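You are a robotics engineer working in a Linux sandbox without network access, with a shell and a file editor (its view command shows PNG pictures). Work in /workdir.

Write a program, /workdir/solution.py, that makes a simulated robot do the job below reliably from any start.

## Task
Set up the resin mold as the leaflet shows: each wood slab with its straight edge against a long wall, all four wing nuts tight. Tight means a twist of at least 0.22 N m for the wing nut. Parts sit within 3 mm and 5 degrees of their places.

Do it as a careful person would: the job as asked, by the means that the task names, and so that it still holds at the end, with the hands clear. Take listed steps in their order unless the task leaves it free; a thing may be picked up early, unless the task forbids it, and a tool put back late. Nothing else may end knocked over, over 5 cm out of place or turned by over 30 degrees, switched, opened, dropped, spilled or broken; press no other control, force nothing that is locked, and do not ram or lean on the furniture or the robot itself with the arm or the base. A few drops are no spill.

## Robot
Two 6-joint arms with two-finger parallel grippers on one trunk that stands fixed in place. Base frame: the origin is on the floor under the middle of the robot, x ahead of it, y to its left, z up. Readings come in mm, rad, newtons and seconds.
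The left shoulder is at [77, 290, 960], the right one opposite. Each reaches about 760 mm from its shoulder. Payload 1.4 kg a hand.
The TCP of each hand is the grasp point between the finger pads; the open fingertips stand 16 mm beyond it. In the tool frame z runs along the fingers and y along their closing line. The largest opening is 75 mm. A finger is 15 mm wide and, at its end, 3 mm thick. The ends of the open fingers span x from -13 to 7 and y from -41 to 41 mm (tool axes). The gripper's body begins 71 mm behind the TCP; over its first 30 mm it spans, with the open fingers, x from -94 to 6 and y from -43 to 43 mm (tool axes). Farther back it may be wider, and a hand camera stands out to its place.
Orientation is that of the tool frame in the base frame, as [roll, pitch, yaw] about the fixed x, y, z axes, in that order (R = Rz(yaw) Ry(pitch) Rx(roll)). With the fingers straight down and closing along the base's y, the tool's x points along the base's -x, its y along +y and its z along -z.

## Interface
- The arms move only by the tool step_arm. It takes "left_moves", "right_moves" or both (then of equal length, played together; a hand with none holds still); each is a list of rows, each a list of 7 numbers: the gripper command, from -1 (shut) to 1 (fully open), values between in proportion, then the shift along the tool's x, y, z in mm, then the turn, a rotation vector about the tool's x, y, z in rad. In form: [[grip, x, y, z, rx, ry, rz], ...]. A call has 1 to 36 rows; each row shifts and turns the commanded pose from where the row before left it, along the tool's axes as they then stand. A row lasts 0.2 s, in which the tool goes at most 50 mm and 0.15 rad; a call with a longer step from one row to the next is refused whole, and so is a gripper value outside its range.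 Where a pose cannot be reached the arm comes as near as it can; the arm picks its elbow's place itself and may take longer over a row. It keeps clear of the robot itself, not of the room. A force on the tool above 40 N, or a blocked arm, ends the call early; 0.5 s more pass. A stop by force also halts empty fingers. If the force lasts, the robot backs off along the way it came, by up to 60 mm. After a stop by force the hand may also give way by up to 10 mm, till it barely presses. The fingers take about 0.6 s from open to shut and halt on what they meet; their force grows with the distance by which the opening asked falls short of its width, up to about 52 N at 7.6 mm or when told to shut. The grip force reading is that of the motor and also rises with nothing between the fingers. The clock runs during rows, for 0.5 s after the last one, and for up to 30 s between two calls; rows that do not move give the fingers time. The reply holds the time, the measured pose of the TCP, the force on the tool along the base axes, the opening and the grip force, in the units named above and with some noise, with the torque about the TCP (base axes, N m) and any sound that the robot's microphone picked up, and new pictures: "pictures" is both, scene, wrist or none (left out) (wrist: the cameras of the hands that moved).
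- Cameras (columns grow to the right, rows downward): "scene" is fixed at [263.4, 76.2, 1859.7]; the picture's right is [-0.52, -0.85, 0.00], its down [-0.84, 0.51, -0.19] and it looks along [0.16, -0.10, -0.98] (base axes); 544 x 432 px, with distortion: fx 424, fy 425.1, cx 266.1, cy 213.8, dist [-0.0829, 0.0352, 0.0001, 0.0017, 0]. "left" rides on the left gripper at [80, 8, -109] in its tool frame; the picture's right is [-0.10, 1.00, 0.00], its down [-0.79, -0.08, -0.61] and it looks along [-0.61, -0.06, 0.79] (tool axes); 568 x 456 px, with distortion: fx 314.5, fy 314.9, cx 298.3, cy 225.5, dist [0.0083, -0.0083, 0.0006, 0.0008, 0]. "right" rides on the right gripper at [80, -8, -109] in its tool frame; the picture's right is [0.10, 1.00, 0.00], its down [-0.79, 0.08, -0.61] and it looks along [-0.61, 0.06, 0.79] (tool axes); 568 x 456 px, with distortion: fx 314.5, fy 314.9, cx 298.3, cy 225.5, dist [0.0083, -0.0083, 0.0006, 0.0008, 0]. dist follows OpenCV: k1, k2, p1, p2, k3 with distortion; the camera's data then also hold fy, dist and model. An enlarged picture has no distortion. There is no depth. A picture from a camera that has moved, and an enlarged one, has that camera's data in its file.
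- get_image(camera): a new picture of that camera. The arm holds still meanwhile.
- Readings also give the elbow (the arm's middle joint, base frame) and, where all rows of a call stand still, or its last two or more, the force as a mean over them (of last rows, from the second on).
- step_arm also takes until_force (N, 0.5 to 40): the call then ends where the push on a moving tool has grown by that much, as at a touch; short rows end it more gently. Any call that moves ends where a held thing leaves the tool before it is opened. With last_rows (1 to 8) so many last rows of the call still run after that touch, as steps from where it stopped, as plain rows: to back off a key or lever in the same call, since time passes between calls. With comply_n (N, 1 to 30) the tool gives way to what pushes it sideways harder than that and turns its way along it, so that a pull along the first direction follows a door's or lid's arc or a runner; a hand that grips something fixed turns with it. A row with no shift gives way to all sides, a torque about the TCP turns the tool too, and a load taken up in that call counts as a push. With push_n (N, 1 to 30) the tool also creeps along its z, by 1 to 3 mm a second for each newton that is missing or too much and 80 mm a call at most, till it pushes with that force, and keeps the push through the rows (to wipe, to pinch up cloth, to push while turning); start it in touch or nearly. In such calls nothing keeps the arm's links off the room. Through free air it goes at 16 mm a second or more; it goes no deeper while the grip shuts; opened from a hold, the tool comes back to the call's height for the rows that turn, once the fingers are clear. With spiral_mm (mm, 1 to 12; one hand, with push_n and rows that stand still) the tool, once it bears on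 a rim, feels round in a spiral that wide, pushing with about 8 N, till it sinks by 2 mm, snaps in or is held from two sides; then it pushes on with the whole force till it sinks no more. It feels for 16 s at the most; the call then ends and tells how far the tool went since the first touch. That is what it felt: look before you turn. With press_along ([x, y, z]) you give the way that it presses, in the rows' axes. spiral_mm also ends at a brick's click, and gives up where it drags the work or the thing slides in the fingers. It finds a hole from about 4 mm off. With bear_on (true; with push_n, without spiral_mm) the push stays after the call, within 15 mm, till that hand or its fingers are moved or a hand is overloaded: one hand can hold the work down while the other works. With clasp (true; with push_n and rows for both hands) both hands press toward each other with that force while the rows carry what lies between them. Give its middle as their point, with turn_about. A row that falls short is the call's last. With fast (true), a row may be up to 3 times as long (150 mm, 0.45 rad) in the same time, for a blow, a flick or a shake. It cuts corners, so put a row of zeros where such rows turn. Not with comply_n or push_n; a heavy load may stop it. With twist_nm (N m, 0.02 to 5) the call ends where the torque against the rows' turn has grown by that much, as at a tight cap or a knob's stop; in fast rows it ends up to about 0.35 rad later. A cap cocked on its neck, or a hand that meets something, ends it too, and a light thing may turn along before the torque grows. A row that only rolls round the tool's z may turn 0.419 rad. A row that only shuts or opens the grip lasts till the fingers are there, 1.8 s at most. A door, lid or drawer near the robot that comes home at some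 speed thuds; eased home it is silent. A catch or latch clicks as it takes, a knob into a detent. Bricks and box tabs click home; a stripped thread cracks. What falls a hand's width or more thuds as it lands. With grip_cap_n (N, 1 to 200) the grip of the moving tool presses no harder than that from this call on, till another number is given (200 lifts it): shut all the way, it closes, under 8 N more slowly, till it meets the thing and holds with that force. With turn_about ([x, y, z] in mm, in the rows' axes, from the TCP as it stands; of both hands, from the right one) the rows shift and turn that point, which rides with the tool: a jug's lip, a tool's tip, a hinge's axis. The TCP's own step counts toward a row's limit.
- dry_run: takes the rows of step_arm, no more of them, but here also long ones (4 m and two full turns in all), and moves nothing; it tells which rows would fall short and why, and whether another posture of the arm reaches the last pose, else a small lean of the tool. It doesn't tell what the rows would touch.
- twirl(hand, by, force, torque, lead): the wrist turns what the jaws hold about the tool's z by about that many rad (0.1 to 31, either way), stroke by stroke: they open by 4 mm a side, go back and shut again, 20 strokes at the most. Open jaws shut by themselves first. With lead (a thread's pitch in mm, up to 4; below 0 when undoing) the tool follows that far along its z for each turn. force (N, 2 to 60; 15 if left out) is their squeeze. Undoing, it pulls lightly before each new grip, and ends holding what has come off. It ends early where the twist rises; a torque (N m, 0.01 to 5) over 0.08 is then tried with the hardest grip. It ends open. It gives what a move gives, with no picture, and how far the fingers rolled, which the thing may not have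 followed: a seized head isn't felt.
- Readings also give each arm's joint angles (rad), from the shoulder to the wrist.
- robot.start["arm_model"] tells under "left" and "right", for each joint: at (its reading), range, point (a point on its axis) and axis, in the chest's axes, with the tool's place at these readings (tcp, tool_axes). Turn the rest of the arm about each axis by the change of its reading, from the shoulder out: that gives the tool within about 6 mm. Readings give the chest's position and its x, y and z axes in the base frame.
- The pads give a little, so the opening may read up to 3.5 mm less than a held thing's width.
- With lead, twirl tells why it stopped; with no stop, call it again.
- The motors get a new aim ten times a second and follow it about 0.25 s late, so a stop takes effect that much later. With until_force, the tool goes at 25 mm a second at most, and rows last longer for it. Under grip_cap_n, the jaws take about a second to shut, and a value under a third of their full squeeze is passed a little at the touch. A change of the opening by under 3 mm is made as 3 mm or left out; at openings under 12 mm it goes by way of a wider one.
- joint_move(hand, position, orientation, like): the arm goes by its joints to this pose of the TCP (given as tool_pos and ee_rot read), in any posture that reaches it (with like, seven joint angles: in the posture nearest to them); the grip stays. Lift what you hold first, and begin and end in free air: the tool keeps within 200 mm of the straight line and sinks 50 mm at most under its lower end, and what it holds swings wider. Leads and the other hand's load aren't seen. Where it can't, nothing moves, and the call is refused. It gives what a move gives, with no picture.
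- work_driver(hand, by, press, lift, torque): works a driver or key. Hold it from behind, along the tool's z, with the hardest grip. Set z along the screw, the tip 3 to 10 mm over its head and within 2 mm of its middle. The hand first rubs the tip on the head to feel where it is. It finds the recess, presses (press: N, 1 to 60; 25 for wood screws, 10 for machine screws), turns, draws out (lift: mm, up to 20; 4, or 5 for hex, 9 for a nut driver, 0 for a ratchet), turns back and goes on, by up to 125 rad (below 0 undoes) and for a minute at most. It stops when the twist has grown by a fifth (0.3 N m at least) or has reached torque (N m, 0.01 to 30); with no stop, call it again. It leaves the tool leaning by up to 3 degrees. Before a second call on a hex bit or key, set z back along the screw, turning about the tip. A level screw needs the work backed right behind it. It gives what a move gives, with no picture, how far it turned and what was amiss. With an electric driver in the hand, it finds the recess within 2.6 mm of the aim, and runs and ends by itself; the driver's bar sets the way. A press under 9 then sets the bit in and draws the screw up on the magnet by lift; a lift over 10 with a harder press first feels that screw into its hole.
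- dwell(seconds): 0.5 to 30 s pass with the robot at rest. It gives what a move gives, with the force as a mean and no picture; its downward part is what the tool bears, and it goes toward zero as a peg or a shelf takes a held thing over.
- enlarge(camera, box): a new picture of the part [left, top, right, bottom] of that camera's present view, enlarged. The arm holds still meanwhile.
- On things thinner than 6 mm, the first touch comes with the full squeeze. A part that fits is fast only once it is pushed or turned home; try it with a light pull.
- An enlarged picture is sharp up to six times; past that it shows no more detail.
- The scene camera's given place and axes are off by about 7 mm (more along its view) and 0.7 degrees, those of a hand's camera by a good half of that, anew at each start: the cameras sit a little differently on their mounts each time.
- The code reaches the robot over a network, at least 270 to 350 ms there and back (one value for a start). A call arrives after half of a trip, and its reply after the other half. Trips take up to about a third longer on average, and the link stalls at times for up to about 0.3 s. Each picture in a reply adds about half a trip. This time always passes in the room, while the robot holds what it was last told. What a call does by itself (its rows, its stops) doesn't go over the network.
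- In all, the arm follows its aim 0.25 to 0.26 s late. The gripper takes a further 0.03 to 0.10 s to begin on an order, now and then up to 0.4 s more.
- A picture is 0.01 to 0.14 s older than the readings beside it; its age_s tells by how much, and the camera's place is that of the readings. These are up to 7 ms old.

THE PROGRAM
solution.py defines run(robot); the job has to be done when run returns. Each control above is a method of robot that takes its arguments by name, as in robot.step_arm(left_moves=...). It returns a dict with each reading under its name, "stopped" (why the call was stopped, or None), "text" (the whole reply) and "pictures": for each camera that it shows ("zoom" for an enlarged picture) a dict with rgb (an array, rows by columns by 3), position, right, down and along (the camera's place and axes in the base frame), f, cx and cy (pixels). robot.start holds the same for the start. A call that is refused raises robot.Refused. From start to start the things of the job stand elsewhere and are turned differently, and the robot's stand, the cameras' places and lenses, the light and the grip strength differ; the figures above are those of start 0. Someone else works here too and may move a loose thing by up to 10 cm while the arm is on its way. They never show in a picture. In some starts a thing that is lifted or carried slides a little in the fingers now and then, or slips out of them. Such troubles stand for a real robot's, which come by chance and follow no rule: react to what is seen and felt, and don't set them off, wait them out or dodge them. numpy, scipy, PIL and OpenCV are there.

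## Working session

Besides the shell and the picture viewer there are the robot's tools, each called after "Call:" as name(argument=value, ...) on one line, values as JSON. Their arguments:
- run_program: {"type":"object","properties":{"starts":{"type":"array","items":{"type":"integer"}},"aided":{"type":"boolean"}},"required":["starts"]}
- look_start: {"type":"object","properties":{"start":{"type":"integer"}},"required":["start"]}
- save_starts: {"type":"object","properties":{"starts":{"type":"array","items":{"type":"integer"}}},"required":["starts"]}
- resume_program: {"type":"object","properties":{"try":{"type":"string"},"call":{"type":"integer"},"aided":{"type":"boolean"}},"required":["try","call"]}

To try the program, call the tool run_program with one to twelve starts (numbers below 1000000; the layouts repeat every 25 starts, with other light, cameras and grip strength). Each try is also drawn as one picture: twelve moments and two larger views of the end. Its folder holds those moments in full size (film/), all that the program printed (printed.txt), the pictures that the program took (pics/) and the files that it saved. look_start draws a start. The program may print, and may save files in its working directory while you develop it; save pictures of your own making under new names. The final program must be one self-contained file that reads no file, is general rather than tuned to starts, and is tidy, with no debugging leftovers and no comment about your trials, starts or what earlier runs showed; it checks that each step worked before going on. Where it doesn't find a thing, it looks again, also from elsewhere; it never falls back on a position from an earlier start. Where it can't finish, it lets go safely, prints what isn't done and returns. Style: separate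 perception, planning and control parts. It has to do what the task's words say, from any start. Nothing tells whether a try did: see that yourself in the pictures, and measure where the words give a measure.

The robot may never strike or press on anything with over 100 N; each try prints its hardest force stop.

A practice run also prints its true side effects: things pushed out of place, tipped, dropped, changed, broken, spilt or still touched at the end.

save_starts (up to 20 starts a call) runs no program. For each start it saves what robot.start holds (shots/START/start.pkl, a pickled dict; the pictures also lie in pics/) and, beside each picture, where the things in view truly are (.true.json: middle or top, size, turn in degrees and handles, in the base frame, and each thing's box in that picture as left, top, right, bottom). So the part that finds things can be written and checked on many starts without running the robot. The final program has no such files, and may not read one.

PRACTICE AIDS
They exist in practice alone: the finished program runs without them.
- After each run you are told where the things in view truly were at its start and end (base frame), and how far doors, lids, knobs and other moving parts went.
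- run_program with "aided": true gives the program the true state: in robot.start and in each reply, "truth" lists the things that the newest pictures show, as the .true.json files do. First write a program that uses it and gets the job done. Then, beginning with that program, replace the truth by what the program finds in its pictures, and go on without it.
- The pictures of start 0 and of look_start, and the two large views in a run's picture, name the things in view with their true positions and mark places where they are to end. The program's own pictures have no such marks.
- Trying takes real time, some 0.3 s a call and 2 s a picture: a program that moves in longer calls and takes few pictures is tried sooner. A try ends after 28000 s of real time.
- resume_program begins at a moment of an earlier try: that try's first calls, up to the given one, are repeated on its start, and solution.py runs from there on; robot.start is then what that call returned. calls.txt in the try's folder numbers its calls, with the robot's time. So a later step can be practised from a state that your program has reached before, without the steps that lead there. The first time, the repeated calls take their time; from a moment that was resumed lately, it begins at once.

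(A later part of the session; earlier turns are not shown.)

View /workdir/view/a.png

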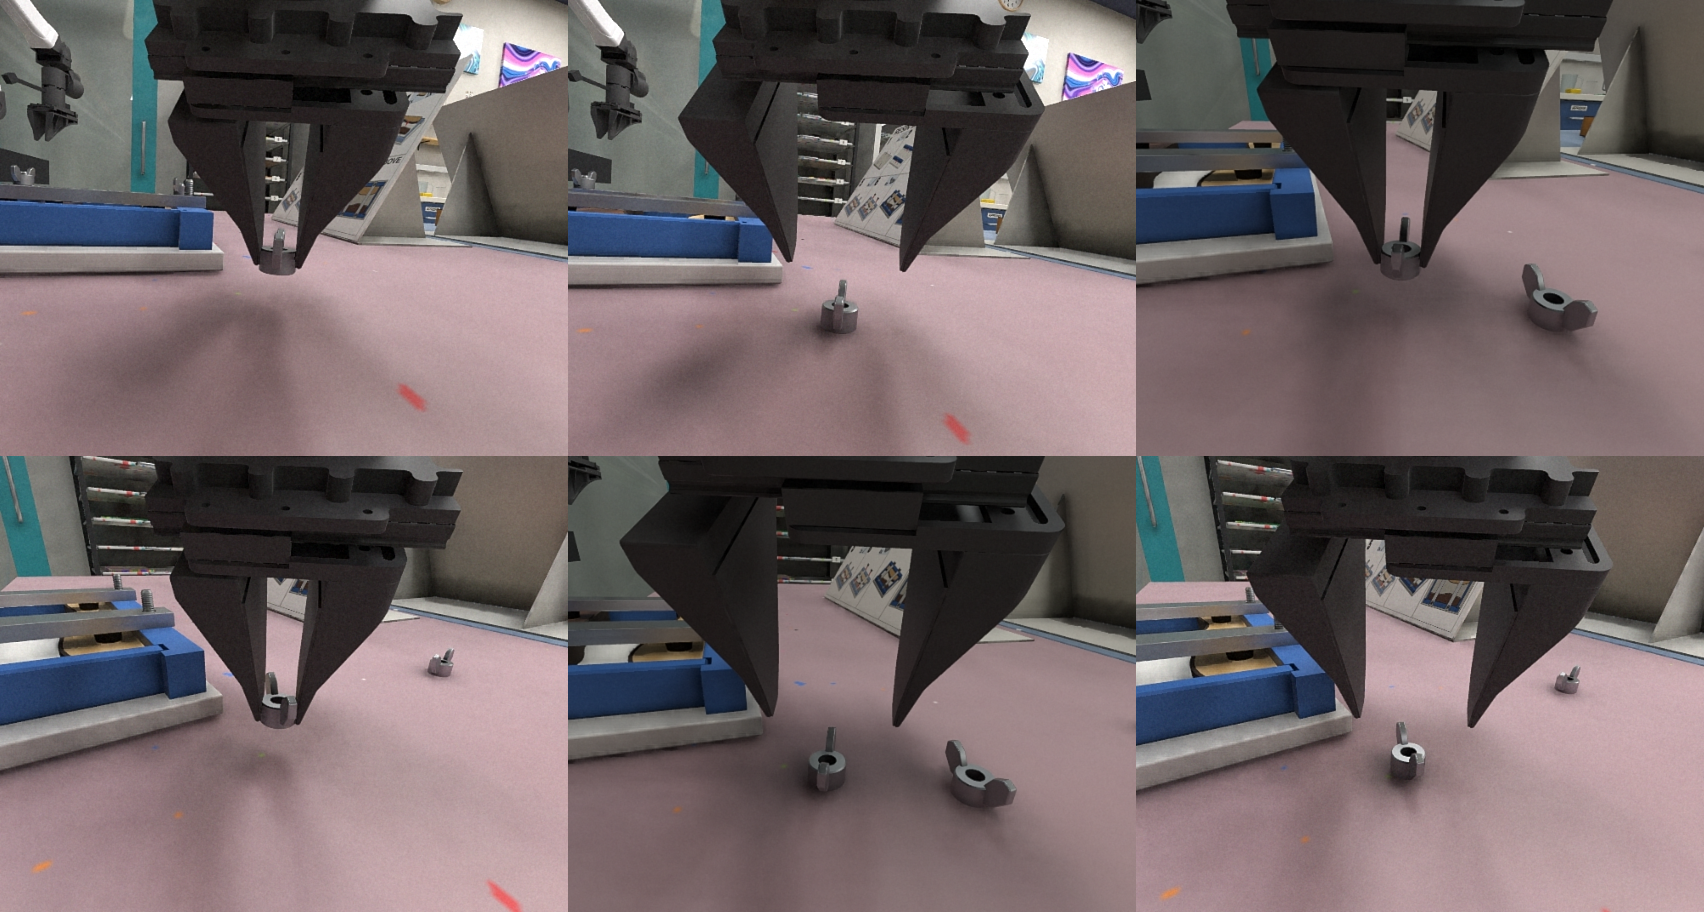

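```bash
cd /workdir && wc -l src/* && cat src/a_geometry.py src/b_models.py src/c_belief.py
```

```text
   170 src/a_geometry.py
   256 src/b_models.py
   126 src/c_belief.py
   329 src/d_vision.py
   235 src/e_world.py
   326 src/f_planning.py
   229 src/g_control.py
   392 src/h_handling.py
   160 src/i_job.py
  2223 total
"""Sets up the resin mold: long walls, short walls, slabs, clamp bars and wing nuts.

Lengths are in mm, angles in rad unless a name says otherwise, poses are 4 x 4 matrices.
The parts of this file: geometry, models, perception, planning, control, the job.
"""
import functools
import itertools

import cv2
import numpy as np
from scipy import ndimage
from scipy.spatial import ConvexHull
from scipy.spatial.transform import Rotation

# ======================================================================================
# Geometry
# ======================================================================================
inv = np.linalg.inv
norm = np.linalg.norm
rad = np.radians
UP = np.array([0.0, 0.0, 1.0])


def rot(vector):
    return cv2.Rodrigues(np.asarray(vector, float))[0]


def rotvec(matrix):
    return Rotation.from_matrix(matrix[:3, :3]).as_rotvec()


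def rot_x(angle):
    c, s = np.cos(angle), np.sin(angle)
    return np.array([[1, 0, 0], [0, c, -s], [0, s, c]])


def rot_y(angle):
    c, s = np.cos(angle), np.sin(angle)
    return np.array([[c, 0, s], [0, 1, 0], [-s, 0, c]])


def rot_z(angle):
    c, s = np.cos(angle), np.sin(angle)
    return np.array([[c, -s, 0], [s, c, 0], [0, 0, 1]])


def skew(vector):
    x, y, z = vector
    return np.array([[0, -z, y], [z, 0, -x], [-y, x, 0]])


def pose(rotation=np.eye(3), position=(0, 0, 0)):
    out = np.eye(4)
    out[:3, :3], out[:3, 3] = rotation, position
    return out


def flat(x, y, z, yaw=0.0):
    return pose(rot_z(yaw), (x, y, z))


def yaw_of(frame):
    return np.arctan2(frame[1, 0], frame[0, 0])


def wrap(angle, period=2 * np.pi):
    return (angle + period / 2) % period - period / 2


def apply(frame, points):
    return np.asarray(points, float) @ frame[:3, :3].T + frame[:3, 3]


def shifted(frame, step):
    return pose(frame[:3, :3], frame[:3, 3] + step)


def raised(frame, height):
    return shifted(frame, UP * height)


def slid(frame, x=0.0, y=0.0, z=0.0):
    """The frame, moved along its own axes."""
    return shifted(frame, frame[:3, :3] @ [x, y, z])


def turned(frame, vector, pivot):
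    """The frame, turned by a rotation vector about a point."""
    turn = rot(vector)
    return pose(turn @ frame[:3, :3], turn @ (frame[:3, 3] - pivot) + pivot)


def nudged(frame, twist):
    return pose(rot(twist[3:]) @ frame[:3, :3], frame[:3, 3] + twist[:3])


def difference(frame, origin):
    """The twist that nudges origin to frame."""
    return np.r_[frame[:3, 3] - origin[:3, 3], rotvec(frame[:3, :3] @ origin[:3, :3].T)]


def blend(start, end, share):
    return nudged(start, share * difference(end, start))


def spread(shift, turn_deg):
    """Six standard deviations of a pose, from one or three values for each half."""
    return np.r_[np.ones(3) * shift, rad(np.ones(3) * turn_deg)]


def rectangle(length, width):
    return np.array([[-1, -1], [1, -1], [1, 1], [-1, 1]]) * [length / 2, width / 2]


def circle(x, y, radius, count=12):
    angles = np.arange(count) * 2 * np.pi / count
    return np.c_[x + radius * np.cos(angles), y + radius * np.sin(angles)]


def at_height(points, z):
    return np.c_[points, np.full(len(points), float(z))]


def prism(outline, low, high):
    return np.vstack([at_height(outline, low), at_height(outline, high)])


def box(xs, ys, zs):
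    return np.array(list(itertools.product(xs, ys, zs)), float)


def along_line(corners, step):
    """Points at about even steps along a chain of corners, and the chain's direction at each."""
    points, directions = [], []
    for a, b in zip(corners, corners[1:]):
        a, b = np.asarray(a, float), np.asarray(b, float)
        count = max(1, round(norm(b - a) / step))
        points.extend(a + (b - a) * (i + 0.5) / count for i in range(count))
        directions.extend([(b - a) / norm(b - a)] * count)
    return np.array(points), np.array(directions)


class Solid:
    """The convex hull of some points."""

    def __init__(self, corners):
        self.corners = np.asarray(corners, float)
        planes = np.unique(ConvexHull(self.corners).equations.round(4), axis=0)
        self.normals, self.offsets = planes[:, :3], planes[:, 3]

    def points(self, step):
        """Points at about this step on the edges and across the faces."""
        lines = [np.linspace(*self.corners[pair], int(norm(np.diff(self.corners[pair], axis=0)) / step) + 2)
                 for pair in map(list, {tuple(sorted(pair)) for face in ConvexHull(self.corners).simplices
                                        for pair in itertools.combinations(face, 2)})]
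        return np.unique(np.vstack(lines).round(1), axis=0)

    def distance(self, points):
        """About how far the points are outside; negative inside."""
        return (points @ self.normals.T + self.offsets).max(axis=-1)

    def hides(self, eye, points, margin):
        """Whether the solid, grown by the margin, lies between the eye and each point."""
        start = self.normals @ eye + self.offsets - margin
        rate = (points - eye) @ self.normals.T
        crossing = -start / np.where(np.abs(rate) < 1e-9, 1e-9, rate)
        enter = np.where(rate < 0, crossing, 0).max(axis=1)
        leave = np.where(rate >= 0, crossing, 1).min(axis=1)
        return enter < np.minimum(leave, 1)

# ======================================================================================
# Models of the parts
# ======================================================================================
STUD_X, STUD_Y, STUD_RADIUS, STUD_TOP = 60.0, 81.0, 4.0, 65.0
STUDS = [(sx * STUD_X, sy * STUD_Y) for sy in (-1, 1) for sx in (-1, 1)]
PLATE_TOP, WALL_HEIGHT = 15.0, 26.0
NOTCH_X, NOTCH_WIDTH, NOTCH_DEPTH = 116.0, 13.2, 5.0
BARK = 2.2
# An edge bounds the top face, bounds the part's hue, has its darker side inside, or none of these.
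FACE_EDGE, HUE_EDGE, DARK_EDGE, ANY_EDGE = range(4)


class Shape:
    """A part as the cameras see it: a top face with holes, over a solid body.

    Its x runs along its length and its z up from its underside.
    """

    def __init__(self, name, colour, outline, height, holes=(), footprint=None, period=2 * np.pi):
        self.name, self.colour, self.height, self.period = name, colour, height, period
        self.outline, self.holes = np.asarray(outline, float), holes
        self.footprint = self.outline if footprint is None else footprint
        self.length, self.width = np.ptp(self.footprint, axis=0)
        self.extras = self.make_extras()
        self.solids = [Solid(prism(self.footprint, 0, height))] + self.extras
        self.top = max(solid.corners[:, 2].max() for solid in self.solids)
        self.rim, self.outward = self.make_rim()
        self.face = self.make_face()
        self.sole = at_height(along_line([*self.footprint, self.footprint[0]], 6.0)[0], 0)

    def make_extras(self):
        """The solids that stand out of the body."""
        return []

    def make_rim(self):
        points, directions = along_line([*self.outline, self.outline[0]], 1.5)
        normals = directions[:, ::-1] * [1, -1]
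        ring = circle(0, 0, 1, 28)
        for x, y, radius in self.holes:
            points, normals = np.vstack([points, ring * radius + [x, y]]), np.vstack([normals, -ring])
        return at_height(points, self.height), at_height(normals, 0)

    def make_face(self):
        step = max(1.2, np.sqrt(self.length * self.width / 250))
        xs, ys = (np.arange(-size / 2 + step / 2, size / 2, step) for size in (self.length, self.width))
        contour = self.outline.astype(np.float32)
        inside = [(x, y) for x in xs for y in ys
                  if cv2.pointPolygonTest(contour, (x, y), True) > 1.0
                  and all(np.hypot(x - hx, y - hy) > r + 1.0 for hx, hy, r in self.holes)]
        return at_height(inside, self.height)

    def sides(self, x):
        """Where the two long sides are that pads at this x meet."""
        points = along_line([*self.footprint, self.footprint[0]], 1.0)[0]
        ys = points[np.abs(points[:, 0] - x) < 7, 1]
        return ys.min(), ys.max()

    def edges(self, eye):
        """Points on the edges that show from the eye, with their directions, outward ways and kinds."""
        shown = np.ones(len(self.rim), bool)
        for solid in self.extras:
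            shown &= ~solid.hides(eye, self.rim, 0.7)
        return self.rim[shown], np.cross(UP, self.outward[shown]), self.outward[shown], np.full(shown.sum(), FACE_EDGE)


def joined(*edge_sets):
    return tuple(np.concatenate(column) for column in zip(*edge_sets))


def post_sides(x, y, radius, heights, eye, kind):
    """The two edges of an upright cylinder, seen from the eye."""
    ray = np.array([x, y]) - eye[:2]
    across = np.array([-ray[1], ray[0], 0]) / norm(ray)
    heights = heights if norm(ray) > 5 * radius else heights[:0]
    outward = np.repeat([across, -across], len(heights), axis=0)
    points = np.c_[np.tile([x, y], (len(outward), 1)), np.tile(heights, 2)] + radius * outward
    return points, np.tile(UP, (len(points), 1)), outward, np.full(len(points), kind)


class BaseShape(Shape):
    def make_extras(self):
        return [Solid(prism(circle(x, y, STUD_RADIUS), PLATE_TOP, STUD_TOP)) for x, y in STUDS]

    def edges(self, eye):
        heights = np.arange(PLATE_TOP + 4, STUD_TOP - 2.5, 1.5)
        return joined(super().edges(eye), *(post_sides(x, y, 3.85, heights, eye, DARK_EDGE) for x, y in STUDS))


class BevelledShape(Shape):
    """A block whose top edges are bevelled."""
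    BEVEL = 1.0

    def edges(self, eye):
        shoulder = self.rim + self.BEVEL * (self.outward - UP)
        rays = (eye - shoulder) / norm(eye - shoulder, axis=1, keepdims=True)
        side, bevel = ((rays * way).sum(axis=1, keepdims=True) for way in (self.outward, self.outward + UP))
        outer = np.where(side > 0, shoulder * [1, 1, 0], np.where(bevel > 0, shoulder, self.rim))
        return joined((outer, np.cross(UP, self.outward), self.outward, np.full(len(outer), HUE_EDGE)),
                      [column[side[:, 0] > 0.15] for column in super().edges(eye)])


class NutShape(Shape):
    HUB_RADIUS, WING_THICKNESS = 9.0, 3.0
    WING = np.array([(9, 2), (13.6, 2.9), (18.8, 10.4), (18.8, 17.5), (15.7, 19.7), (10.7, 17), (7.1, 10.2)])

    def make_extras(self):
        half = self.WING_THICKNESS / 2
        return [Solid([(side * x, y, z) for x, z in self.WING for y in (-half, half)]) for side in (-1, 1)]

    def edges(self, eye):
        sets = [post_sides(0, 0, self.HUB_RADIUS, np.arange(1.5, 9, 1.0), eye, ANY_EDGE)]
        profile, directions = along_line(np.insert(self.WING, 1, 0, axis=1), 1.0)
        facets = directions[:, ::-1] * [1, 0, -1]
        for side, face in itertools.product((-1, 1), (-1, 1)):
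            mirror = np.array([side, 1, 1])
            points = profile * mirror + [0, face * self.WING_THICKNESS / 2, 0]
            shown = (face * (eye - points)[:, 1] > 0) | (((eye - points) * facets * mirror).sum(axis=1) > 0)
            sets.append((points[shown], directions[shown] * mirror, facets[shown] * mirror,
                         np.full(shown.sum(), ANY_EDGE)))
        edges = joined(*sets)
        shown = ~np.any([solid.hides(eye, edges[0], -0.3) for solid in self.solids], axis=0)
        return joined(super().edges(eye), [column[shown] for column in edges])


def long_wall_outline():
    near, far, inner = NOTCH_X - NOTCH_WIDTH / 2, NOTCH_X + NOTCH_WIDTH / 2, 10.8 - NOTCH_DEPTH
    half = [(131.8, 10.8), (far, 10.8), (far, inner), (near, inner), (near, 10.8)]
    return [(-131.8, -10.8), (131.8, -10.8)] + half + [(-x, y) for x, y in half[::-1]]


def slab_shape(name, widths):
    """A slab from its widths at even steps; the straight edge is on its -y side."""
    xs, edge = np.linspace(108.2, -108.2, len(widths)), -(max(widths) + BARK) / 2
    wavy = np.c_[xs, edge + np.array(widths[::-1])]
    straight = [(-108.2, edge), (108.2, edge)]
    return Shape(name + " slab", name, np.vstack([straight, wavy]), 18.0,
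                 footprint=np.vstack([straight, wavy + [0, BARK]]))


BASE = BaseShape("mold base", "white", rectangle(279.3, 199.3), PLATE_TOP - 0.3, period=np.pi)
LONG_WALL = Shape("long wall", "blue", long_wall_outline(), WALL_HEIGHT,
                  holes=[(-STUD_X, 0, 4.4), (STUD_X, 0, 4.4)])
SHORT_WALL = BevelledShape("short wall", "blue", rectangle(147, 10), WALL_HEIGHT, footprint=rectangle(149, 12),
                           period=np.pi)
WALNUT = slab_shape("walnut", [32.1, 30.9, 30.7, 31.8, 32.7, 33.4, 33.6, 34.1, 34.7, 36.6, 39.8, 43.0,
                               45.4, 46.2, 45.3, 43.3, 41.2, 39.8, 39.0, 38.3, 37.0, 35.4])
MAPLE = slab_shape("maple", [33.0, 36.4, 40.3, 43.0, 44.3, 44.4, 43.5, 42.7, 42.3, 42.2, 41.9, 40.8,
                             38.3, 34.8, 31.6, 29.8, 29.3, 30.4, 32.4, 34.2, 35.3, 35.8])
BAR = Shape("clamp bar", "metal", rectangle(189.7, 23.6), 17.5,
            holes=[(-STUD_Y, 0, 4.65), (STUD_Y, 0, 4.65)], period=np.pi)
NUT = NutShape("wing nut", "metal", circle(0, 0, 8.4, 32), 10.2, holes=[(0, 0, 4.35)],
               footprint=circle(0, 0, NutShape.HUB_RADIUS, 16), period=np.pi)
LEAFLET_WIDTH, LEAFLET_HEIGHT, LEAFLET_DEPTH, LEAFLET_SLOPE = 420.0, 265.0, 200.0, 0.53
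KIT = {BASE: 1, LONG_WALL: 2, SHORT_WALL: 2, MAPLE: 1, WALNUT: 1, BAR: 2, NUT: 4}

# Where the leaflet puts each part, in the base's axes: x to the robot's right, y away from it.
INNER_FACE, SLAB_TOP = STUD_Y - LONG_WALL.width / 2, PLATE_TOP + WALNUT.height
BAR_TOP = SLAB_TOP + BAR.height
NEAR_WALL, FAR_WALL = flat(0, -STUD_Y, PLATE_TOP), flat(0, STUD_Y, PLATE_TOP, np.pi)
SHORT_WALL_PLACES = [flat(side * NOTCH_X, 0, PLATE_TOP, np.pi / 2) for side in (-1, 1)]
SLAB_PLACES = {WALNUT: flat(0, WALNUT.width / 2 - INNER_FACE, PLATE_TOP),
               MAPLE: flat(0, INNER_FACE - MAPLE.width / 2, PLATE_TOP, np.pi)}
BAR_PLACES = [flat(side * STUD_X, 0, SLAB_TOP, np.pi / 2) for side in (-1, 1)]
NUT_PLACES = [flat(x, y, BAR_TOP) for x, y in STUDS]


# ======================================================================================
# Models of the hand and the arm
# ======================================================================================
SIDE = {"left": 1, "right": -1}
FULL_OPENING, FINGERTIP = 75.0, 16.0
DOWN = np.diag([-1.0, 1.0, -1.0])
UPPER_ARM, FOREARM, WRIST = 264.0, np.array([-60.0, 0.0, 245.0]), 74.0
TOOL = np.array([44.0, 0.0, 166.3])  # from the wrist's centre to the TCP, in the tool's axes
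# The joints: azimuth, shoulder, elbow, wrist pitch, wrist tilt, roll.
JOINT_LIMITS = np.array([[-2.5, -1.5, 0.3, -1.536, -1.53, -2.06], [2.5, 2.06, 3.05, 1.536, 1.53, 2.06]])


class FingerShape:
    """The outline of a fingertip, in the tool's axes with the pad at y = 0."""
    colour = "black"
    solids, face = [], None

    def __init__(self, side):
        self.name, mirror = "finger", [1, side, 1]
        lines = [([(4, 0, 16), (-6, 0, 16), (-9.5, 0, 12)], (0, -1, 0)),
                 ([(6, 0.7, 15.9), (6, 2.0, 15.9)], (1, 0, 1)),
                 ([(6, 2.7, 14.8), (6, 6.3, -4)], (0, 1, 0))]
        self.sets = []
        for corners, outward in lines:
            points, directions = along_line(np.array(corners) * mirror, 0.7)
            self.sets.append((points, directions, np.tile(np.array(outward) * mirror, (len(points), 1)),
                              np.full(len(points), DARK_EDGE)))

    def edges(self, eye):
        return joined(*self.sets)


@functools.cache
def hand_solids(opening):
    """The fingers, the gripper's body and the camera, in the tool's axes."""
    sections = [box((-7, 6), (0, 3), [FINGERTIP]), box((-30, 7), (0, 8), [-9]), box((-58, 8), (0, 19), [-33]),
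                box((-100, 9), (0, 28), (-46, -64))]
    solids = [Solid(np.vstack(pair) * [1, side, 1] + [0, side * opening / 2, 0])
              for side in (-1, 1) for pair in zip(sections, sections[1:])]
    return solids + [Solid(box((-94, 9), (-43, 43), (-64, -80))), Solid(box((-76, -12), (-32, 32), (-80, -200)))]


@functools.cache
def hand_points(opening):
    """Points all over the hand and its camera, in the tool's axes."""
    camera = Solid(box((-10, 10), (-30, 30), (-22, 0)) @ rot_y(-rad(37.6)).T + [80, 0, -109])
    return np.vstack([solid.points(8.0) for solid in [*hand_solids(opening), camera]])


def arm_chain(joints):
    """A point on each joint's axis, the axes and the tool's pose, from the arm's foot."""
    azimuth, shoulder, elbow, pitch, tilt, roll = joints
    swing = rot_z(azimuth)
    upper, fore, hand = (swing @ rot_y(angle) for angle in np.cumsum([shoulder, elbow, pitch]))
    points = np.cumsum([np.zeros(3), swing[:, 0] * 20, upper[:, 2] * UPPER_ARM, fore @ FOREARM, hand[:, 2] * WRIST,
                        np.zeros(3)], axis=0)
    hanging = hand @ rot_y(-np.pi)
    rotation = hanging @ rot_x(tilt) @ rot_z(roll) @ DOWN
    axes = np.array([UP, swing[:, 1], swing[:, 1], swing[:, 1], hanging[:, 0], -rotation[:, 2]])
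    return points, axes, pose(rotation, points[-1] + rotation @ TOOL)


def arm_joints(tool):
    """The joints for a pose from the arm's foot, and the distance from the shoulder to the wrist."""
    centre = tool[:3, 3] - tool[:3, :3] @ TOOL
    azimuth = np.arctan2(centre[1], centre[0])
    hand = rot_z(-azimuth) @ tool[:3, :3] @ DOWN
    pitch = np.arctan2(hand[0, 2], hand[2, 2]) + np.pi
    out, up = np.hypot(*centre[:2]) - 20 - WRIST * np.sin(pitch), centre[2] - WRIST * np.cos(pitch)
    stretch, fore = np.hypot(out, up), norm(FOREARM)
    bend = np.arccos(np.clip((stretch ** 2 - UPPER_ARM ** 2 - fore ** 2) / (2 * UPPER_ARM * fore), -1, 1))
    shoulder = np.arctan2(out, up) - np.arctan2(fore * np.sin(bend), UPPER_ARM + fore * np.cos(bend))
    elbow = bend + np.arctan2(-FOREARM[0], FOREARM[2])
    tilt, roll = np.arcsin(np.clip(-hand[1, 2], -1, 1)), np.arctan2(hand[1, 0], hand[1, 1])
    return np.array([azimuth, shoulder, elbow, pitch - shoulder - elbow, tilt, roll]), stretch


def weight_torques(joints):
    """About what the arm's own weight puts on each joint, in N m."""
    points, axes, tool = arm_chain(joints)
    masses = [(points[1:3].mean(axis=0), 1.0, 1), (points[2:4].mean(axis=0), 0.8, 2), (points[4], 0.4, 3),
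              (apply(tool, (-44, 0, -100)), 0.7, 5)]
    torques = np.zeros(6)
    for centre, kilograms, last_joint in masses:
        arms = centre - points[:last_joint + 1]
        torques[:last_joint + 1] += 9.81e-3 * kilograms * (
            arms[:, 0] * axes[:last_joint + 1, 1] - arms[:, 1] * axes[:last_joint + 1, 0])
    return torques


# ======================================================================================
# Perception: what is believed about the poses, and how surely
# ======================================================================================
class Node:
    """A pose relative to a parent's. Its state moves by twists in the parent's axes."""

    def __init__(self, parent, local):
        self.parent, self.state, self.slot = parent, local, None

    @property
    def pose(self):
        return self.state if self.parent is None else self.parent.pose @ self.state

    def step(self, change):
        self.state = nudged(self.state, change)

    def twists(self):
        """How the node moves, as a twist about the origin, for each entry of its state."""
        axes = np.eye(3) if self.parent is None else self.parent.pose[:3, :3]
        return np.block([[axes, skew(self.pose[:3, 3]) @ axes], [np.zeros((3, 3)), axes]])


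class Body(Node):
    """A part, with how much of it the last fit saw and how much of that agreed."""

    def __init__(self, shape, parent, local):
        super().__init__(parent, local)
        self.shape, self.seen, self.support = shape, 0.0, 0.0


class Hand(Node):
    """Where a tool truly is, given the readings: the arm's foot, joints and links are all a little off."""
    FOOT, ZERO, FLEX, PLAY = (slice(6 * i, 6 * i + 6) for i in range(4))
    USUAL = np.r_[0, 0, 0, 0, -0.014, 0, np.zeros(6), 0, 0.0012, 0.002, 0.012, 0.005, 0, np.zeros(6)]
    PLAY_SPREAD = np.array([2.2, 1.0, 1.2, 1.6, 1.6, 1.5]) / 1000
    SPREAD = np.r_[2, 2, 2, 0.003, 0.006, 0.001, 0.012, 0.015, 0.012, 0.035, 0.035, 0.045,
                   0, 0.001, 0.002, 0.01, 0.015, 0, PLAY_SPREAD]

    def __init__(self, foot):
        super().__init__(None, self.USUAL)
        self.foot, self.joints, self.torques = foot, np.zeros(6), np.zeros(6)

    def read(self, joints):
        self.joints, self.torques = joints, weight_torques(joints)

    def errors(self, torques):
        return self.state[self.ZERO] + self.state[self.FLEX] * torques + self.state[self.PLAY]

    @property
    def true_foot(self):
        return nudged(self.foot, self.state[self.FOOT])

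    @property
    def pose(self):
        return self.true_foot @ arm_chain(self.joints + self.errors(self.torques))[2]

    def joints_for(self, tool):
        """The joint readings at which the tool is truly at this pose, and the arm's stretch."""
        joints, stretch = arm_joints(inv(self.true_foot) @ tool)
        return joints - self.errors(weight_torques(joints)), stretch

    def pose_at(self, joints):
        return self.true_foot @ arm_chain(joints + self.errors(weight_torques(joints)))[2]

    def step(self, change):
        self.state = self.state + change

    def twists(self):
        foot = self.true_foot
        points, axes, _ = arm_chain(self.joints + self.errors(self.torques))
        axes = axes @ foot[:3, :3].T
        joints = np.c_[np.cross(apply(foot, points), axes), axes].T
        return np.hstack([Node(None, foot).twists(), joints, joints * self.torques, joints])


class Belief:
    """The joint uncertainty of all nodes: a Kalman filter whose mean the nodes hold."""

    def __init__(self):
        self.nodes, self.covariance = [], np.zeros((0, 0))

    def add(self, node, sigma):
        size = len(self.covariance)
        node.slot = slice(size, size + len(sigma))
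        self.covariance = np.pad(self.covariance, (0, len(sigma)))
        self.nodes.append(node)
        self.loosen(node, sigma)
        return node

    def loosen(self, node, sigma):
        self.covariance[node.slot, node.slot] += np.diag(np.square(sigma))

    def forget(self, node, sigma, part=slice(None)):
        """Makes a node's state, or a part of it, this uncertain and unrelated to the rest."""
        entries = np.arange(len(self.covariance))[node.slot][part]
        self.covariance[entries], self.covariance[:, entries] = 0, 0
        self.covariance[entries, entries] = np.square(sigma)

    def twists(self, node):
        out = np.zeros((6, len(self.covariance)))
        while node is not None:
            if node.slot is not None:
                out[:, node.slot] = node.twists()
            node = node.parent
        return out

    def relative(self, node, other):
        """How the node moves against the other, as a twist about its own origin, for each entry."""
        twists = self.twists(node) - self.twists(other)
        twists[:3] -= skew(node.pose[:3, 3]) @ twists[3:]
        return twists

    def step(self, change):
        for node in self.nodes:
            node.step(change[node.slot])

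    def save(self):
        return [node.state for node in self.nodes], self.covariance.copy()

    def restore(self, saved):
        states, covariance = saved
        self.nodes, self.covariance = self.nodes[:len(states)], covariance.copy()
        for node, state in zip(self.nodes, states):
            node.state = state
```

```bash
cd /workdir && cat src/f_planning.py
```

```text
# ======================================================================================
# Planning
# ======================================================================================
MOST_STRETCH = 513.0
OVERHANG = 28.0  # how far the base may stand out over the table's edge


def hanging(hand, point, lean=0.0, roll=0.0):
    """The tool pointing down at a point; at no roll its camera is toward the arm's foot, and it leans that way."""
    azimuth = np.arctan2(*(np.asarray(point) - hand.foot[:3, 3])[1::-1])
    return pose(rot_z(azimuth) @ rot_y(-lean) @ rot_z(roll) @ DOWN, point)


def strain(hand, tool):
    """How near the arm's limits the pose is: 0 is easy, infinite is beyond them."""
    joints, stretch = hand.joints_for(tool)
    room = np.minimum(joints - JOINT_LIMITS[0], JOINT_LIMITS[1] - joints).min()
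    if stretch > MOST_STRETCH or room < 0.05:
        return np.inf
    return max(0, (stretch - 470) / 30) ** 2 + max(0, (0.2 - room) / 0.12) ** 2


def drawn_in(hand, tool, radius=np.inf):
    """The pose, moved toward the arm's foot till it is within the radius and within reach."""
    way = (tool[:3, 3] - hand.foot[:3, 3]) * [1, 1, 0]
    for distance in np.arange(min(radius, norm(way)), 180, -4):
        nearer = shifted(tool, way * (distance / norm(way) - 1))
        if strain(hand, nearer) < np.inf:
            return nearer
    return None


def parking_pose(hand, eye):
    """A folded pose, out to the arm's own side, that hides least of the work area from the eye."""
    spots = np.array([(x, y, TABLE_HEIGHT) for x in range(300, 700, 40) for y in range(-500, 700, 40)], float)
    rays = (spots - eye) / norm(spots - eye, axis=1, keepdims=True)
    options = []
    for azimuth, height in itertools.product(rad(np.arange(15, 101, 17)), (930, 1010)):
        way = np.sign(hand.foot[1, 3]) * azimuth
        tool = hanging(hand, (*(hand.foot[:2, 3] + 200 * np.array([np.cos(way), np.sin(way)])), height))
        joints = apply(hand.foot, arm_chain(hand.joints_for(tool)[0])[0])
        links = along_line([*joints[1:5], tool[:3, 3]], 30)[0] - eye
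        hidden_share = (norm(np.cross(links[:, None], rays), axis=2).min(axis=0) < 60).mean()
        options.append((hidden_share + 0.01 * abs(azimuth - 1) + strain(hand, tool), tool))
    return min(options, key=lambda option: option[0])[1]


class Relief:
    """How high things stand on the table, as a grid. Zones are outlines to keep free."""
    STEP = 2.0

    def __init__(self, world, but=(), zones=()):
        self.level, self.grown = world.level, {}
        layers = [(outline, self.level + 5) for outline in zones]
        solids = [(frame, solid) for frame, steps, _ in world.furniture() for solid in steps]
        for body in world.resting():
            if body not in but:
                solids += [(body.pose, solid) for solid in body.shape.extras]
                corners = apply(body.pose, at_height(body.shape.footprint, body.shape.height))
                layers.append((corners, corners[:, 2].max()))
        for frame, solid in solids:
            corners = apply(frame, solid.corners)
            layers.append((cv2.convexHull(corners[:, :2].astype(np.float32))[:, 0], corners[:, 2].max()))
        self.heights = np.full(self.cells(WORK_AREA[1])[::-1], self.level, np.float32)
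        for outline, top in sorted(layers, key=lambda layer: layer[1]):
            cv2.fillPoly(self.heights, [self.cells(outline)], float(top))

    def cells(self, points):
        return ((points[..., :2] - WORK_AREA[0]) / self.STEP).round().astype(np.int32)

    def clearance(self, points, margin):
        """How high the points are over everything within the margin to their sides."""
        if margin not in self.grown:
            size = 2 * round(margin / self.STEP) + 1
            self.grown[margin] = cv2.dilate(self.heights, cv2.getStructuringElement(cv2.MORPH_ELLIPSE, (size, size)))
        columns, rows = np.clip(self.cells(points), 0, np.array(self.heights.shape[::-1]) - 1).T
        return (points[:, 2] - self.grown[margin][rows, columns]).min()


def hover(hand, relief, points, tool, least):
    """The lowest pose over the given one in which the points, in the tool's axes, are well clear."""
    for height in np.arange(least, 200, 10):
        above = drawn_in(hand, raised(tool, height))
        if above is not None and relief.clearance(apply(above, points), 12) > 10:
            return above
    return None


def route(hand, relief, points, goal):
    """Joint readings that lead from where the hand is to the goal, with the points clear of everything."""
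    first, last = hand.joints, hand.joints_for(goal)[0]
    ends = [hand.pose, goal]
    tight = [min(10, relief.clearance(apply(end, points), 12)) for end in ends]
    ways = [[]]
    for height, radius in itertools.product((80, 100, 120, 145, 180), (np.inf, 420, 320)):
        vias = [drawn_in(hand, raised(end, max(0, relief.level + height - end[2, 3])), radius) for end in ends]
        if all(via is not None for via in vias):
            vias = [hand.joints_for(via)[0] for via in vias]
            ways += [vias[:1], vias[1:], vias]

    def shortfall(way):
        worst = 0.0
        for a, b in zip([first, *way], [*way, last]):
            for joints in np.linspace(a, b, 2 + int(np.abs((b - a) * [30, 20, 20, 15, 15, 8]).max())):
                tool = hand.pose_at(joints)
                wanted = min(25, *(gap - 2 + 0.15 * norm(tool[:3, 3] - end[:3, 3]) for gap, end in zip(tight, ends)))
                worst = max(worst, wanted - relief.clearance(apply(tool, points), 12))
        return worst

    ways.sort(key=lambda way: np.abs(np.diff([first, *way, last], axis=0)).sum() + 0.1 * len(way))
    free = next((way for way in ways if shortfall(way) == 0), None)
    return [*(min(ways, key=shortfall) if free is None else free), last]


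class Grasp:
    """A way to hold a part by its long sides, with the tool leaning about its closing line.

    Only an exact grasp will do for mounting. Short is by how much the fingertips stop before a nut's middle.
    """
    TIP_HEIGHTS = {LONG_WALL: 6.0, SHORT_WALL: 7.0, WALNUT: 3.5, MAPLE: 3.5, BAR: 6.0, NUT: 2.5}

    def __init__(self, shape, offset, turn, lean, short=0.0):
        low, high = shape.sides(offset)
        self.shape, self.width = shape, high - low
        self.opening = 52.0 if shape is NUT else min(FULL_OPENING, self.width + 16)
        rotation = rot_z(turn) @ rot_y(-lean) @ DOWN
        tips = box((-7, 6), [0], [FINGERTIP]) @ rotation.T
        pinch = rotation[:, 2] * (14 if shape is NUT else 8) + rot_z(turn)[:, 0] * short
        self.tool = pose(rotation, (offset - pinch[0], (low + high) / 2 - pinch[1],
                                    self.TIP_HEIGHTS[shape] + short / 2 - tips[:, 2].min()))
        slope = np.subtract(shape.sides(offset + 4), shape.sides(offset - 4))[1] / 8 if shape in SLAB_PLACES else 0
        self.cost = (offset / 30) ** 2 + (lean / rad(25)) ** 2 + (slope / 0.25) ** 2 + short
        self.exact = abs(offset) <= 40 and abs(lean) < rad(36)
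        if shape is NUT:
            overlap = max(NutShape.WING[:, 0].max() * abs(np.cos(turn)), 6) - short
            self.cost += min(2.0, (wrap(turn, np.pi) / rad(20)) ** 2) + 5 * max(0, 2 - overlap)
            self.exact = abs(wrap(turn, np.pi)) < rad(16) and lean == 0

    def strain(self, hand, frame):
        return strain(hand, frame @ self.tool)

    def fits(self, relief, frame, opening):
        return relief.clearance(apply(frame @ self.tool, hand_points(round(opening))), 2) > 1


@functools.cache
def grasps(shape):
    """The ways to hold a shape, the best first."""
    if shape is NUT:
        ways = [(0, turn, rad(lean), short) for turn in rad(np.arange(0, 360, 15))
                for lean, short in ((0, 0), (15, 0), (30, 0), (40, 0), (47, 0), (53, 0), (55, 4), (56, 8), (57, 12), (58, 16))]
    else:
        offsets = [offset for offset in range(-60, 61, 10) if abs(offset) < shape.length / 3]
        ways = itertools.product(offsets, (0, np.pi), rad([-22, -11, 0, 10, 20, 28, 35, 43]))
    return sorted((Grasp(shape, *way) for way in ways), key=lambda grasp: grasp.cost)


def holds(arms, relief, frame, candidates, opening=None):
    """The cost of each pair of an arm and a grasp that works on a part at this pose."""
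    out = {}
    for grasp in candidates:
        costs = {(arm, grasp): grasp.cost / 2 + grasp.strain(arm.hand, frame) for arm in arms}
        if min(costs.values()) < np.inf and grasp.fits(relief, frame, opening(grasp) if opening else grasp.opening):
            out.update((hold, cost) for hold, cost in costs.items() if cost < np.inf)
    return out


def free_places(world, relief, shape):
    """Places on the table, near the robot, where a part has room all round; its ends may overhang."""
    out, near, margin = [], world.outline[:, 0].min(), 30 if shape is NUT else 10
    for x, y in itertools.product(np.arange(max(near + 28, 270), 580, 22), np.arange(-540, 700, 25)):
        for yaw in np.arange(0, shape.period - 0.1, np.pi / 8):
            place = flat(x, y, world.level, yaw)
            if (relief.clearance(apply(place, np.vstack([shape.sole, shape.sole * 0.4])), margin) > -1
                    and world.on_table(apply(place, rectangle(shape.length / 2, shape.width) @ np.eye(2, 3))).min() > 14):
                out.append(place)
    return out


def best_few(costs, count=8):
    """The cheapest holds of each arm and each way round."""
    groups = {}
    for arm, grasp in sorted(costs, key=costs.get):
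        groups.setdefault((arm, grasp.tool[1, 1] > 0), []).append((arm, grasp))
    return sorted((hold for group in groups.values() for hold in group[:count]), key=costs.get)


class Transfer:
    """One carry of a part: by which arm, in which grasp and to which pose; final unless to a stop on the way."""

    def __init__(self, cost, body, hold, place, final):
        self.cost, self.body, (self.arm, self.grasp), self.place, self.final = cost, body, hold, place, final


def release_opening(grasp):
    return grasp.opening if grasp.shape is NUT else grasp.width + 6


def plan_transfer(world, arms, body, goals, zones=(), last_arms=None):
    """The next carry that brings a part toward one of the goals, or just out of the zones; None if it is out of reach."""
    shape, others = body.shape, Relief(world, [body])
    starts = holds(arms, Relief(world), body.pose, grasps(shape))
    exact = [grasp for grasp in grasps(shape) if grasp.exact]
    ends = {}
    for goal in goals:
        for (arm, grasp), cost in holds(last_arms or arms, others, goal, exact, release_opening).items():
            cost += grasp.strain(arm.hand, raised(goal, 55)) / 2
            if cost < ends.get((arm, grasp), (np.inf,))[0]:
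                ends[arm, grasp] = cost, goal
    plans = [Transfer(starts[hold] + cost, body, hold, goal, True) for hold, (cost, goal) in ends.items() if hold in starts]
    best = min(plans, key=lambda plan: plan.cost, default=None)
    if not starts or (goals and not ends) or (best and best.cost < 4):
        return best

    firsts, seconds = best_few(starts), best_few({hold: cost for hold, (cost, _) in ends.items()})
    places = free_places(world, Relief(world, [body], zones), shape)
    for place in sorted(places, key=lambda place: norm(place[:2, 3] - body.pose[:2, 3])):
        toll = 2 + norm(place[:2, 3] - body.pose[:2, 3]) / 250
        if best and toll + starts[firsts[0]] + (ends[seconds[0]][0] if goals else 0) > best.cost:
            break

        def cheapest(choices, cost_of):
            for arm, grasp in choices:
                cost = cost_of((arm, grasp)) + grasp.cost / 2 + grasp.strain(arm.hand, place)
                if cost < np.inf and grasp.fits(others, place, grasp.opening):
                    return cost, (arm, grasp)
            return np.inf, None

        onward = cheapest(seconds, lambda hold: ends[hold][0])[0] if goals else 0
        cost, hold = cheapest(firsts, starts.get) if onward < np.inf else (np.inf, None)
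        if toll + cost + onward < (best.cost if best else np.inf):
            best = Transfer(toll + cost + onward, body, hold, place, False)
    return best


def plan_rake(world, arms, body):
    """For a long part out of reach: an arm, and the poses between which its open fingers pull the part nearer."""
    relief, others, options = Relief(world), Relief(world, [body]), []
    for arm, side, offset, lean in itertools.product(arms, (-1, 1), np.linspace(-0.4, 0.4, 9), rad([15, 25, 35, 42, 48])):
        rotation = rot_z(side * np.pi / 2) @ rot_y(-lean) @ DOWN
        tip = (offset * body.shape.length, side * (body.shape.width / 2 + 7 + body.shape.height * np.tan(lean)), 4)
        start = body.pose @ pose(rotation, tip - rotation @ [6, 0, FINGERTIP])
        way = -side * body.pose[:3, 1]
        outward = (start[:3, 3] - arm.hand.foot[:3, 3]) * [1, 1, 0]
        gain, cost = -way @ outward / norm(outward), strain(arm.hand, start) + 8 * offset ** 2 + lean
        if gain < 0.2 or cost == np.inf or relief.clearance(apply(start, hand_points(50)), 2) < 1:
            continue
        for length in (130, 100, 70, 45):
            end, frame = shifted(start, way * length), shifted(body.pose, way * (length - 25))
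            if (strain(arm.hand, end) < np.inf and others.clearance(apply(end, hand_points(50)), 2) > 1
                    and world.on_table([frame[:3, 3]])[0] > 50):
                crowded = others.clearance(apply(frame, body.shape.sole), 2) < -1
                options.append((cost - gain * length / 25 + 3 * crowded, arm, start, end))
    return min(options, key=lambda option: option[0])[1:] if options else None


def plan_nudge(world, arms, slab, x):
    """An arm, and the poses between which its shut fingers push a slab toward its wall at this x of the slab."""
    relief, options = Relief(world), []
    for arm, turn, lean, room in itertools.product(arms, (0, np.pi), rad([-22, -11, 0, 10, 20, 28, 35]), (12, 9)):
        rotation = rot_z(turn) @ rot_y(-lean) @ DOWN
        tips = box((-7, 6), [0], [FINGERTIP]) @ rotation.T
        edge = slab.shape.sides(x)[1]
        local = pose(rotation, (x - 10 * rotation[0, 2], edge + room, 4 - tips[:, 2].min()))
        start, end = slab.pose @ local, world.base.pose @ SLAB_PLACES[slab.shape] @ shifted(local, [0, 3 - room, 0])
        cost = strain(arm.hand, start) + strain(arm.hand, end) + (lean / rad(25)) ** 2 - room / 10 + 0.5 * arm.parked
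        if cost < np.inf and relief.clearance(apply(start, hand_points(0)), 2) > 1:
            options.append((cost, arm, start, end))
    return min(options, key=lambda option: option[0])[1:] if options else None


def plan_strokes(hand, stud):
    """The strain of half turns round a stud, and the tool's yaw against the stud's axes in their middle."""
    def worst(yaw):
        return max(strain(hand, stud @ flat(0, 0, z, yaw + turn) @ pose(DOWN))
                   for z in (18, 42) for turn in np.linspace(-np.pi / 2, np.pi / 2 + 0.2, 5))

    ahead = yaw_of(inv(stud) @ hanging(hand, stud[:3, 3]) @ pose(DOWN))
    return min((worst(ahead + rad(roll)) + abs(roll + 5) / 200, ahead + rad(roll)) for roll in (-15, -5, 5))


def swept_zone(start, goal):
    """The outline of the table that the base covers on its way."""
    corners = at_height(rectangle(BASE.length + 12, BASE.width + 12), 0)
    return cv2.convexHull(np.vstack([apply(start, corners), apply(goal, corners)])[:, :2].astype(np.float32))[:, 0]


def in_zone(world, zone):
    """The loose parts that reach into an outline."""
    return [body for body in world.loose()
            if any(cv2.pointPolygonTest(zone, (float(x), float(y)), False) > 0 for x, y, _ in apply(body.pose, body.shape.sole))]


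def supported(world, berth):
    """Whether the base rests safely on the table at this place."""
    return world.on_table(apply(berth, at_height(BASE.outline + [0, OVERHANG] * (BASE.outline < 0), 0))).min() > 0


def near_berth(world):
    """Where the base is within the arms' reach: as near as the table's edge allows."""
    x, y = world.base.pose[:2, 3]
    berths = (flat(near, y, world.level, -np.pi / 2) for near in np.arange(400, x, 2.0))
    return next((berth for berth in berths if supported(world, berth)), world.base.pose)


def screwing_berth(world, arms):
    """The nearest place for the base, along the table's edge, at which an arm can turn round every stud."""
    near, options = near_berth(world), []
    for y in np.arange(-320, 321, 20):
        berth = flat(near[0, 3], y, world.level, -np.pi / 2)
        worst = max(min(plan_strokes(arm.hand, berth @ place)[0] for arm in arms) for place in NUT_PLACES)
        if worst < np.inf and supported(world, slid(berth, 0, 6, 0)):
            crowd = len(in_zone(world, swept_zone(world.base.pose, berth)))
            options.append((3 * worst + abs(y - near[1, 3]) / 150 + 5 * crowd, berth))
    return min(options, key=lambda option: option[0])[1] if options else near


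def plan_tow(world, arms, goal):
    """The arm, the mounted part and the grasp on it by which the base is best slid to the goal."""
    relief, options = Relief(world), []
    for handle in world.mounted(BAR) or world.mounted(LONG_WALL):
        for (arm, grasp), cost in holds(arms, relief, handle.pose, grasps(handle.shape)).items():
            lever = abs((handle.state @ grasp.tool)[0, 3]) / 100
            options.append((cost + grasp.cost + grasp.strain(arm.hand, goal @ handle.state) + lever, arm, handle, grasp))
    best = min(options, key=lambda option: option[0], default=(np.inf,))
    return best[1:] if best[0] < np.inf else None
```

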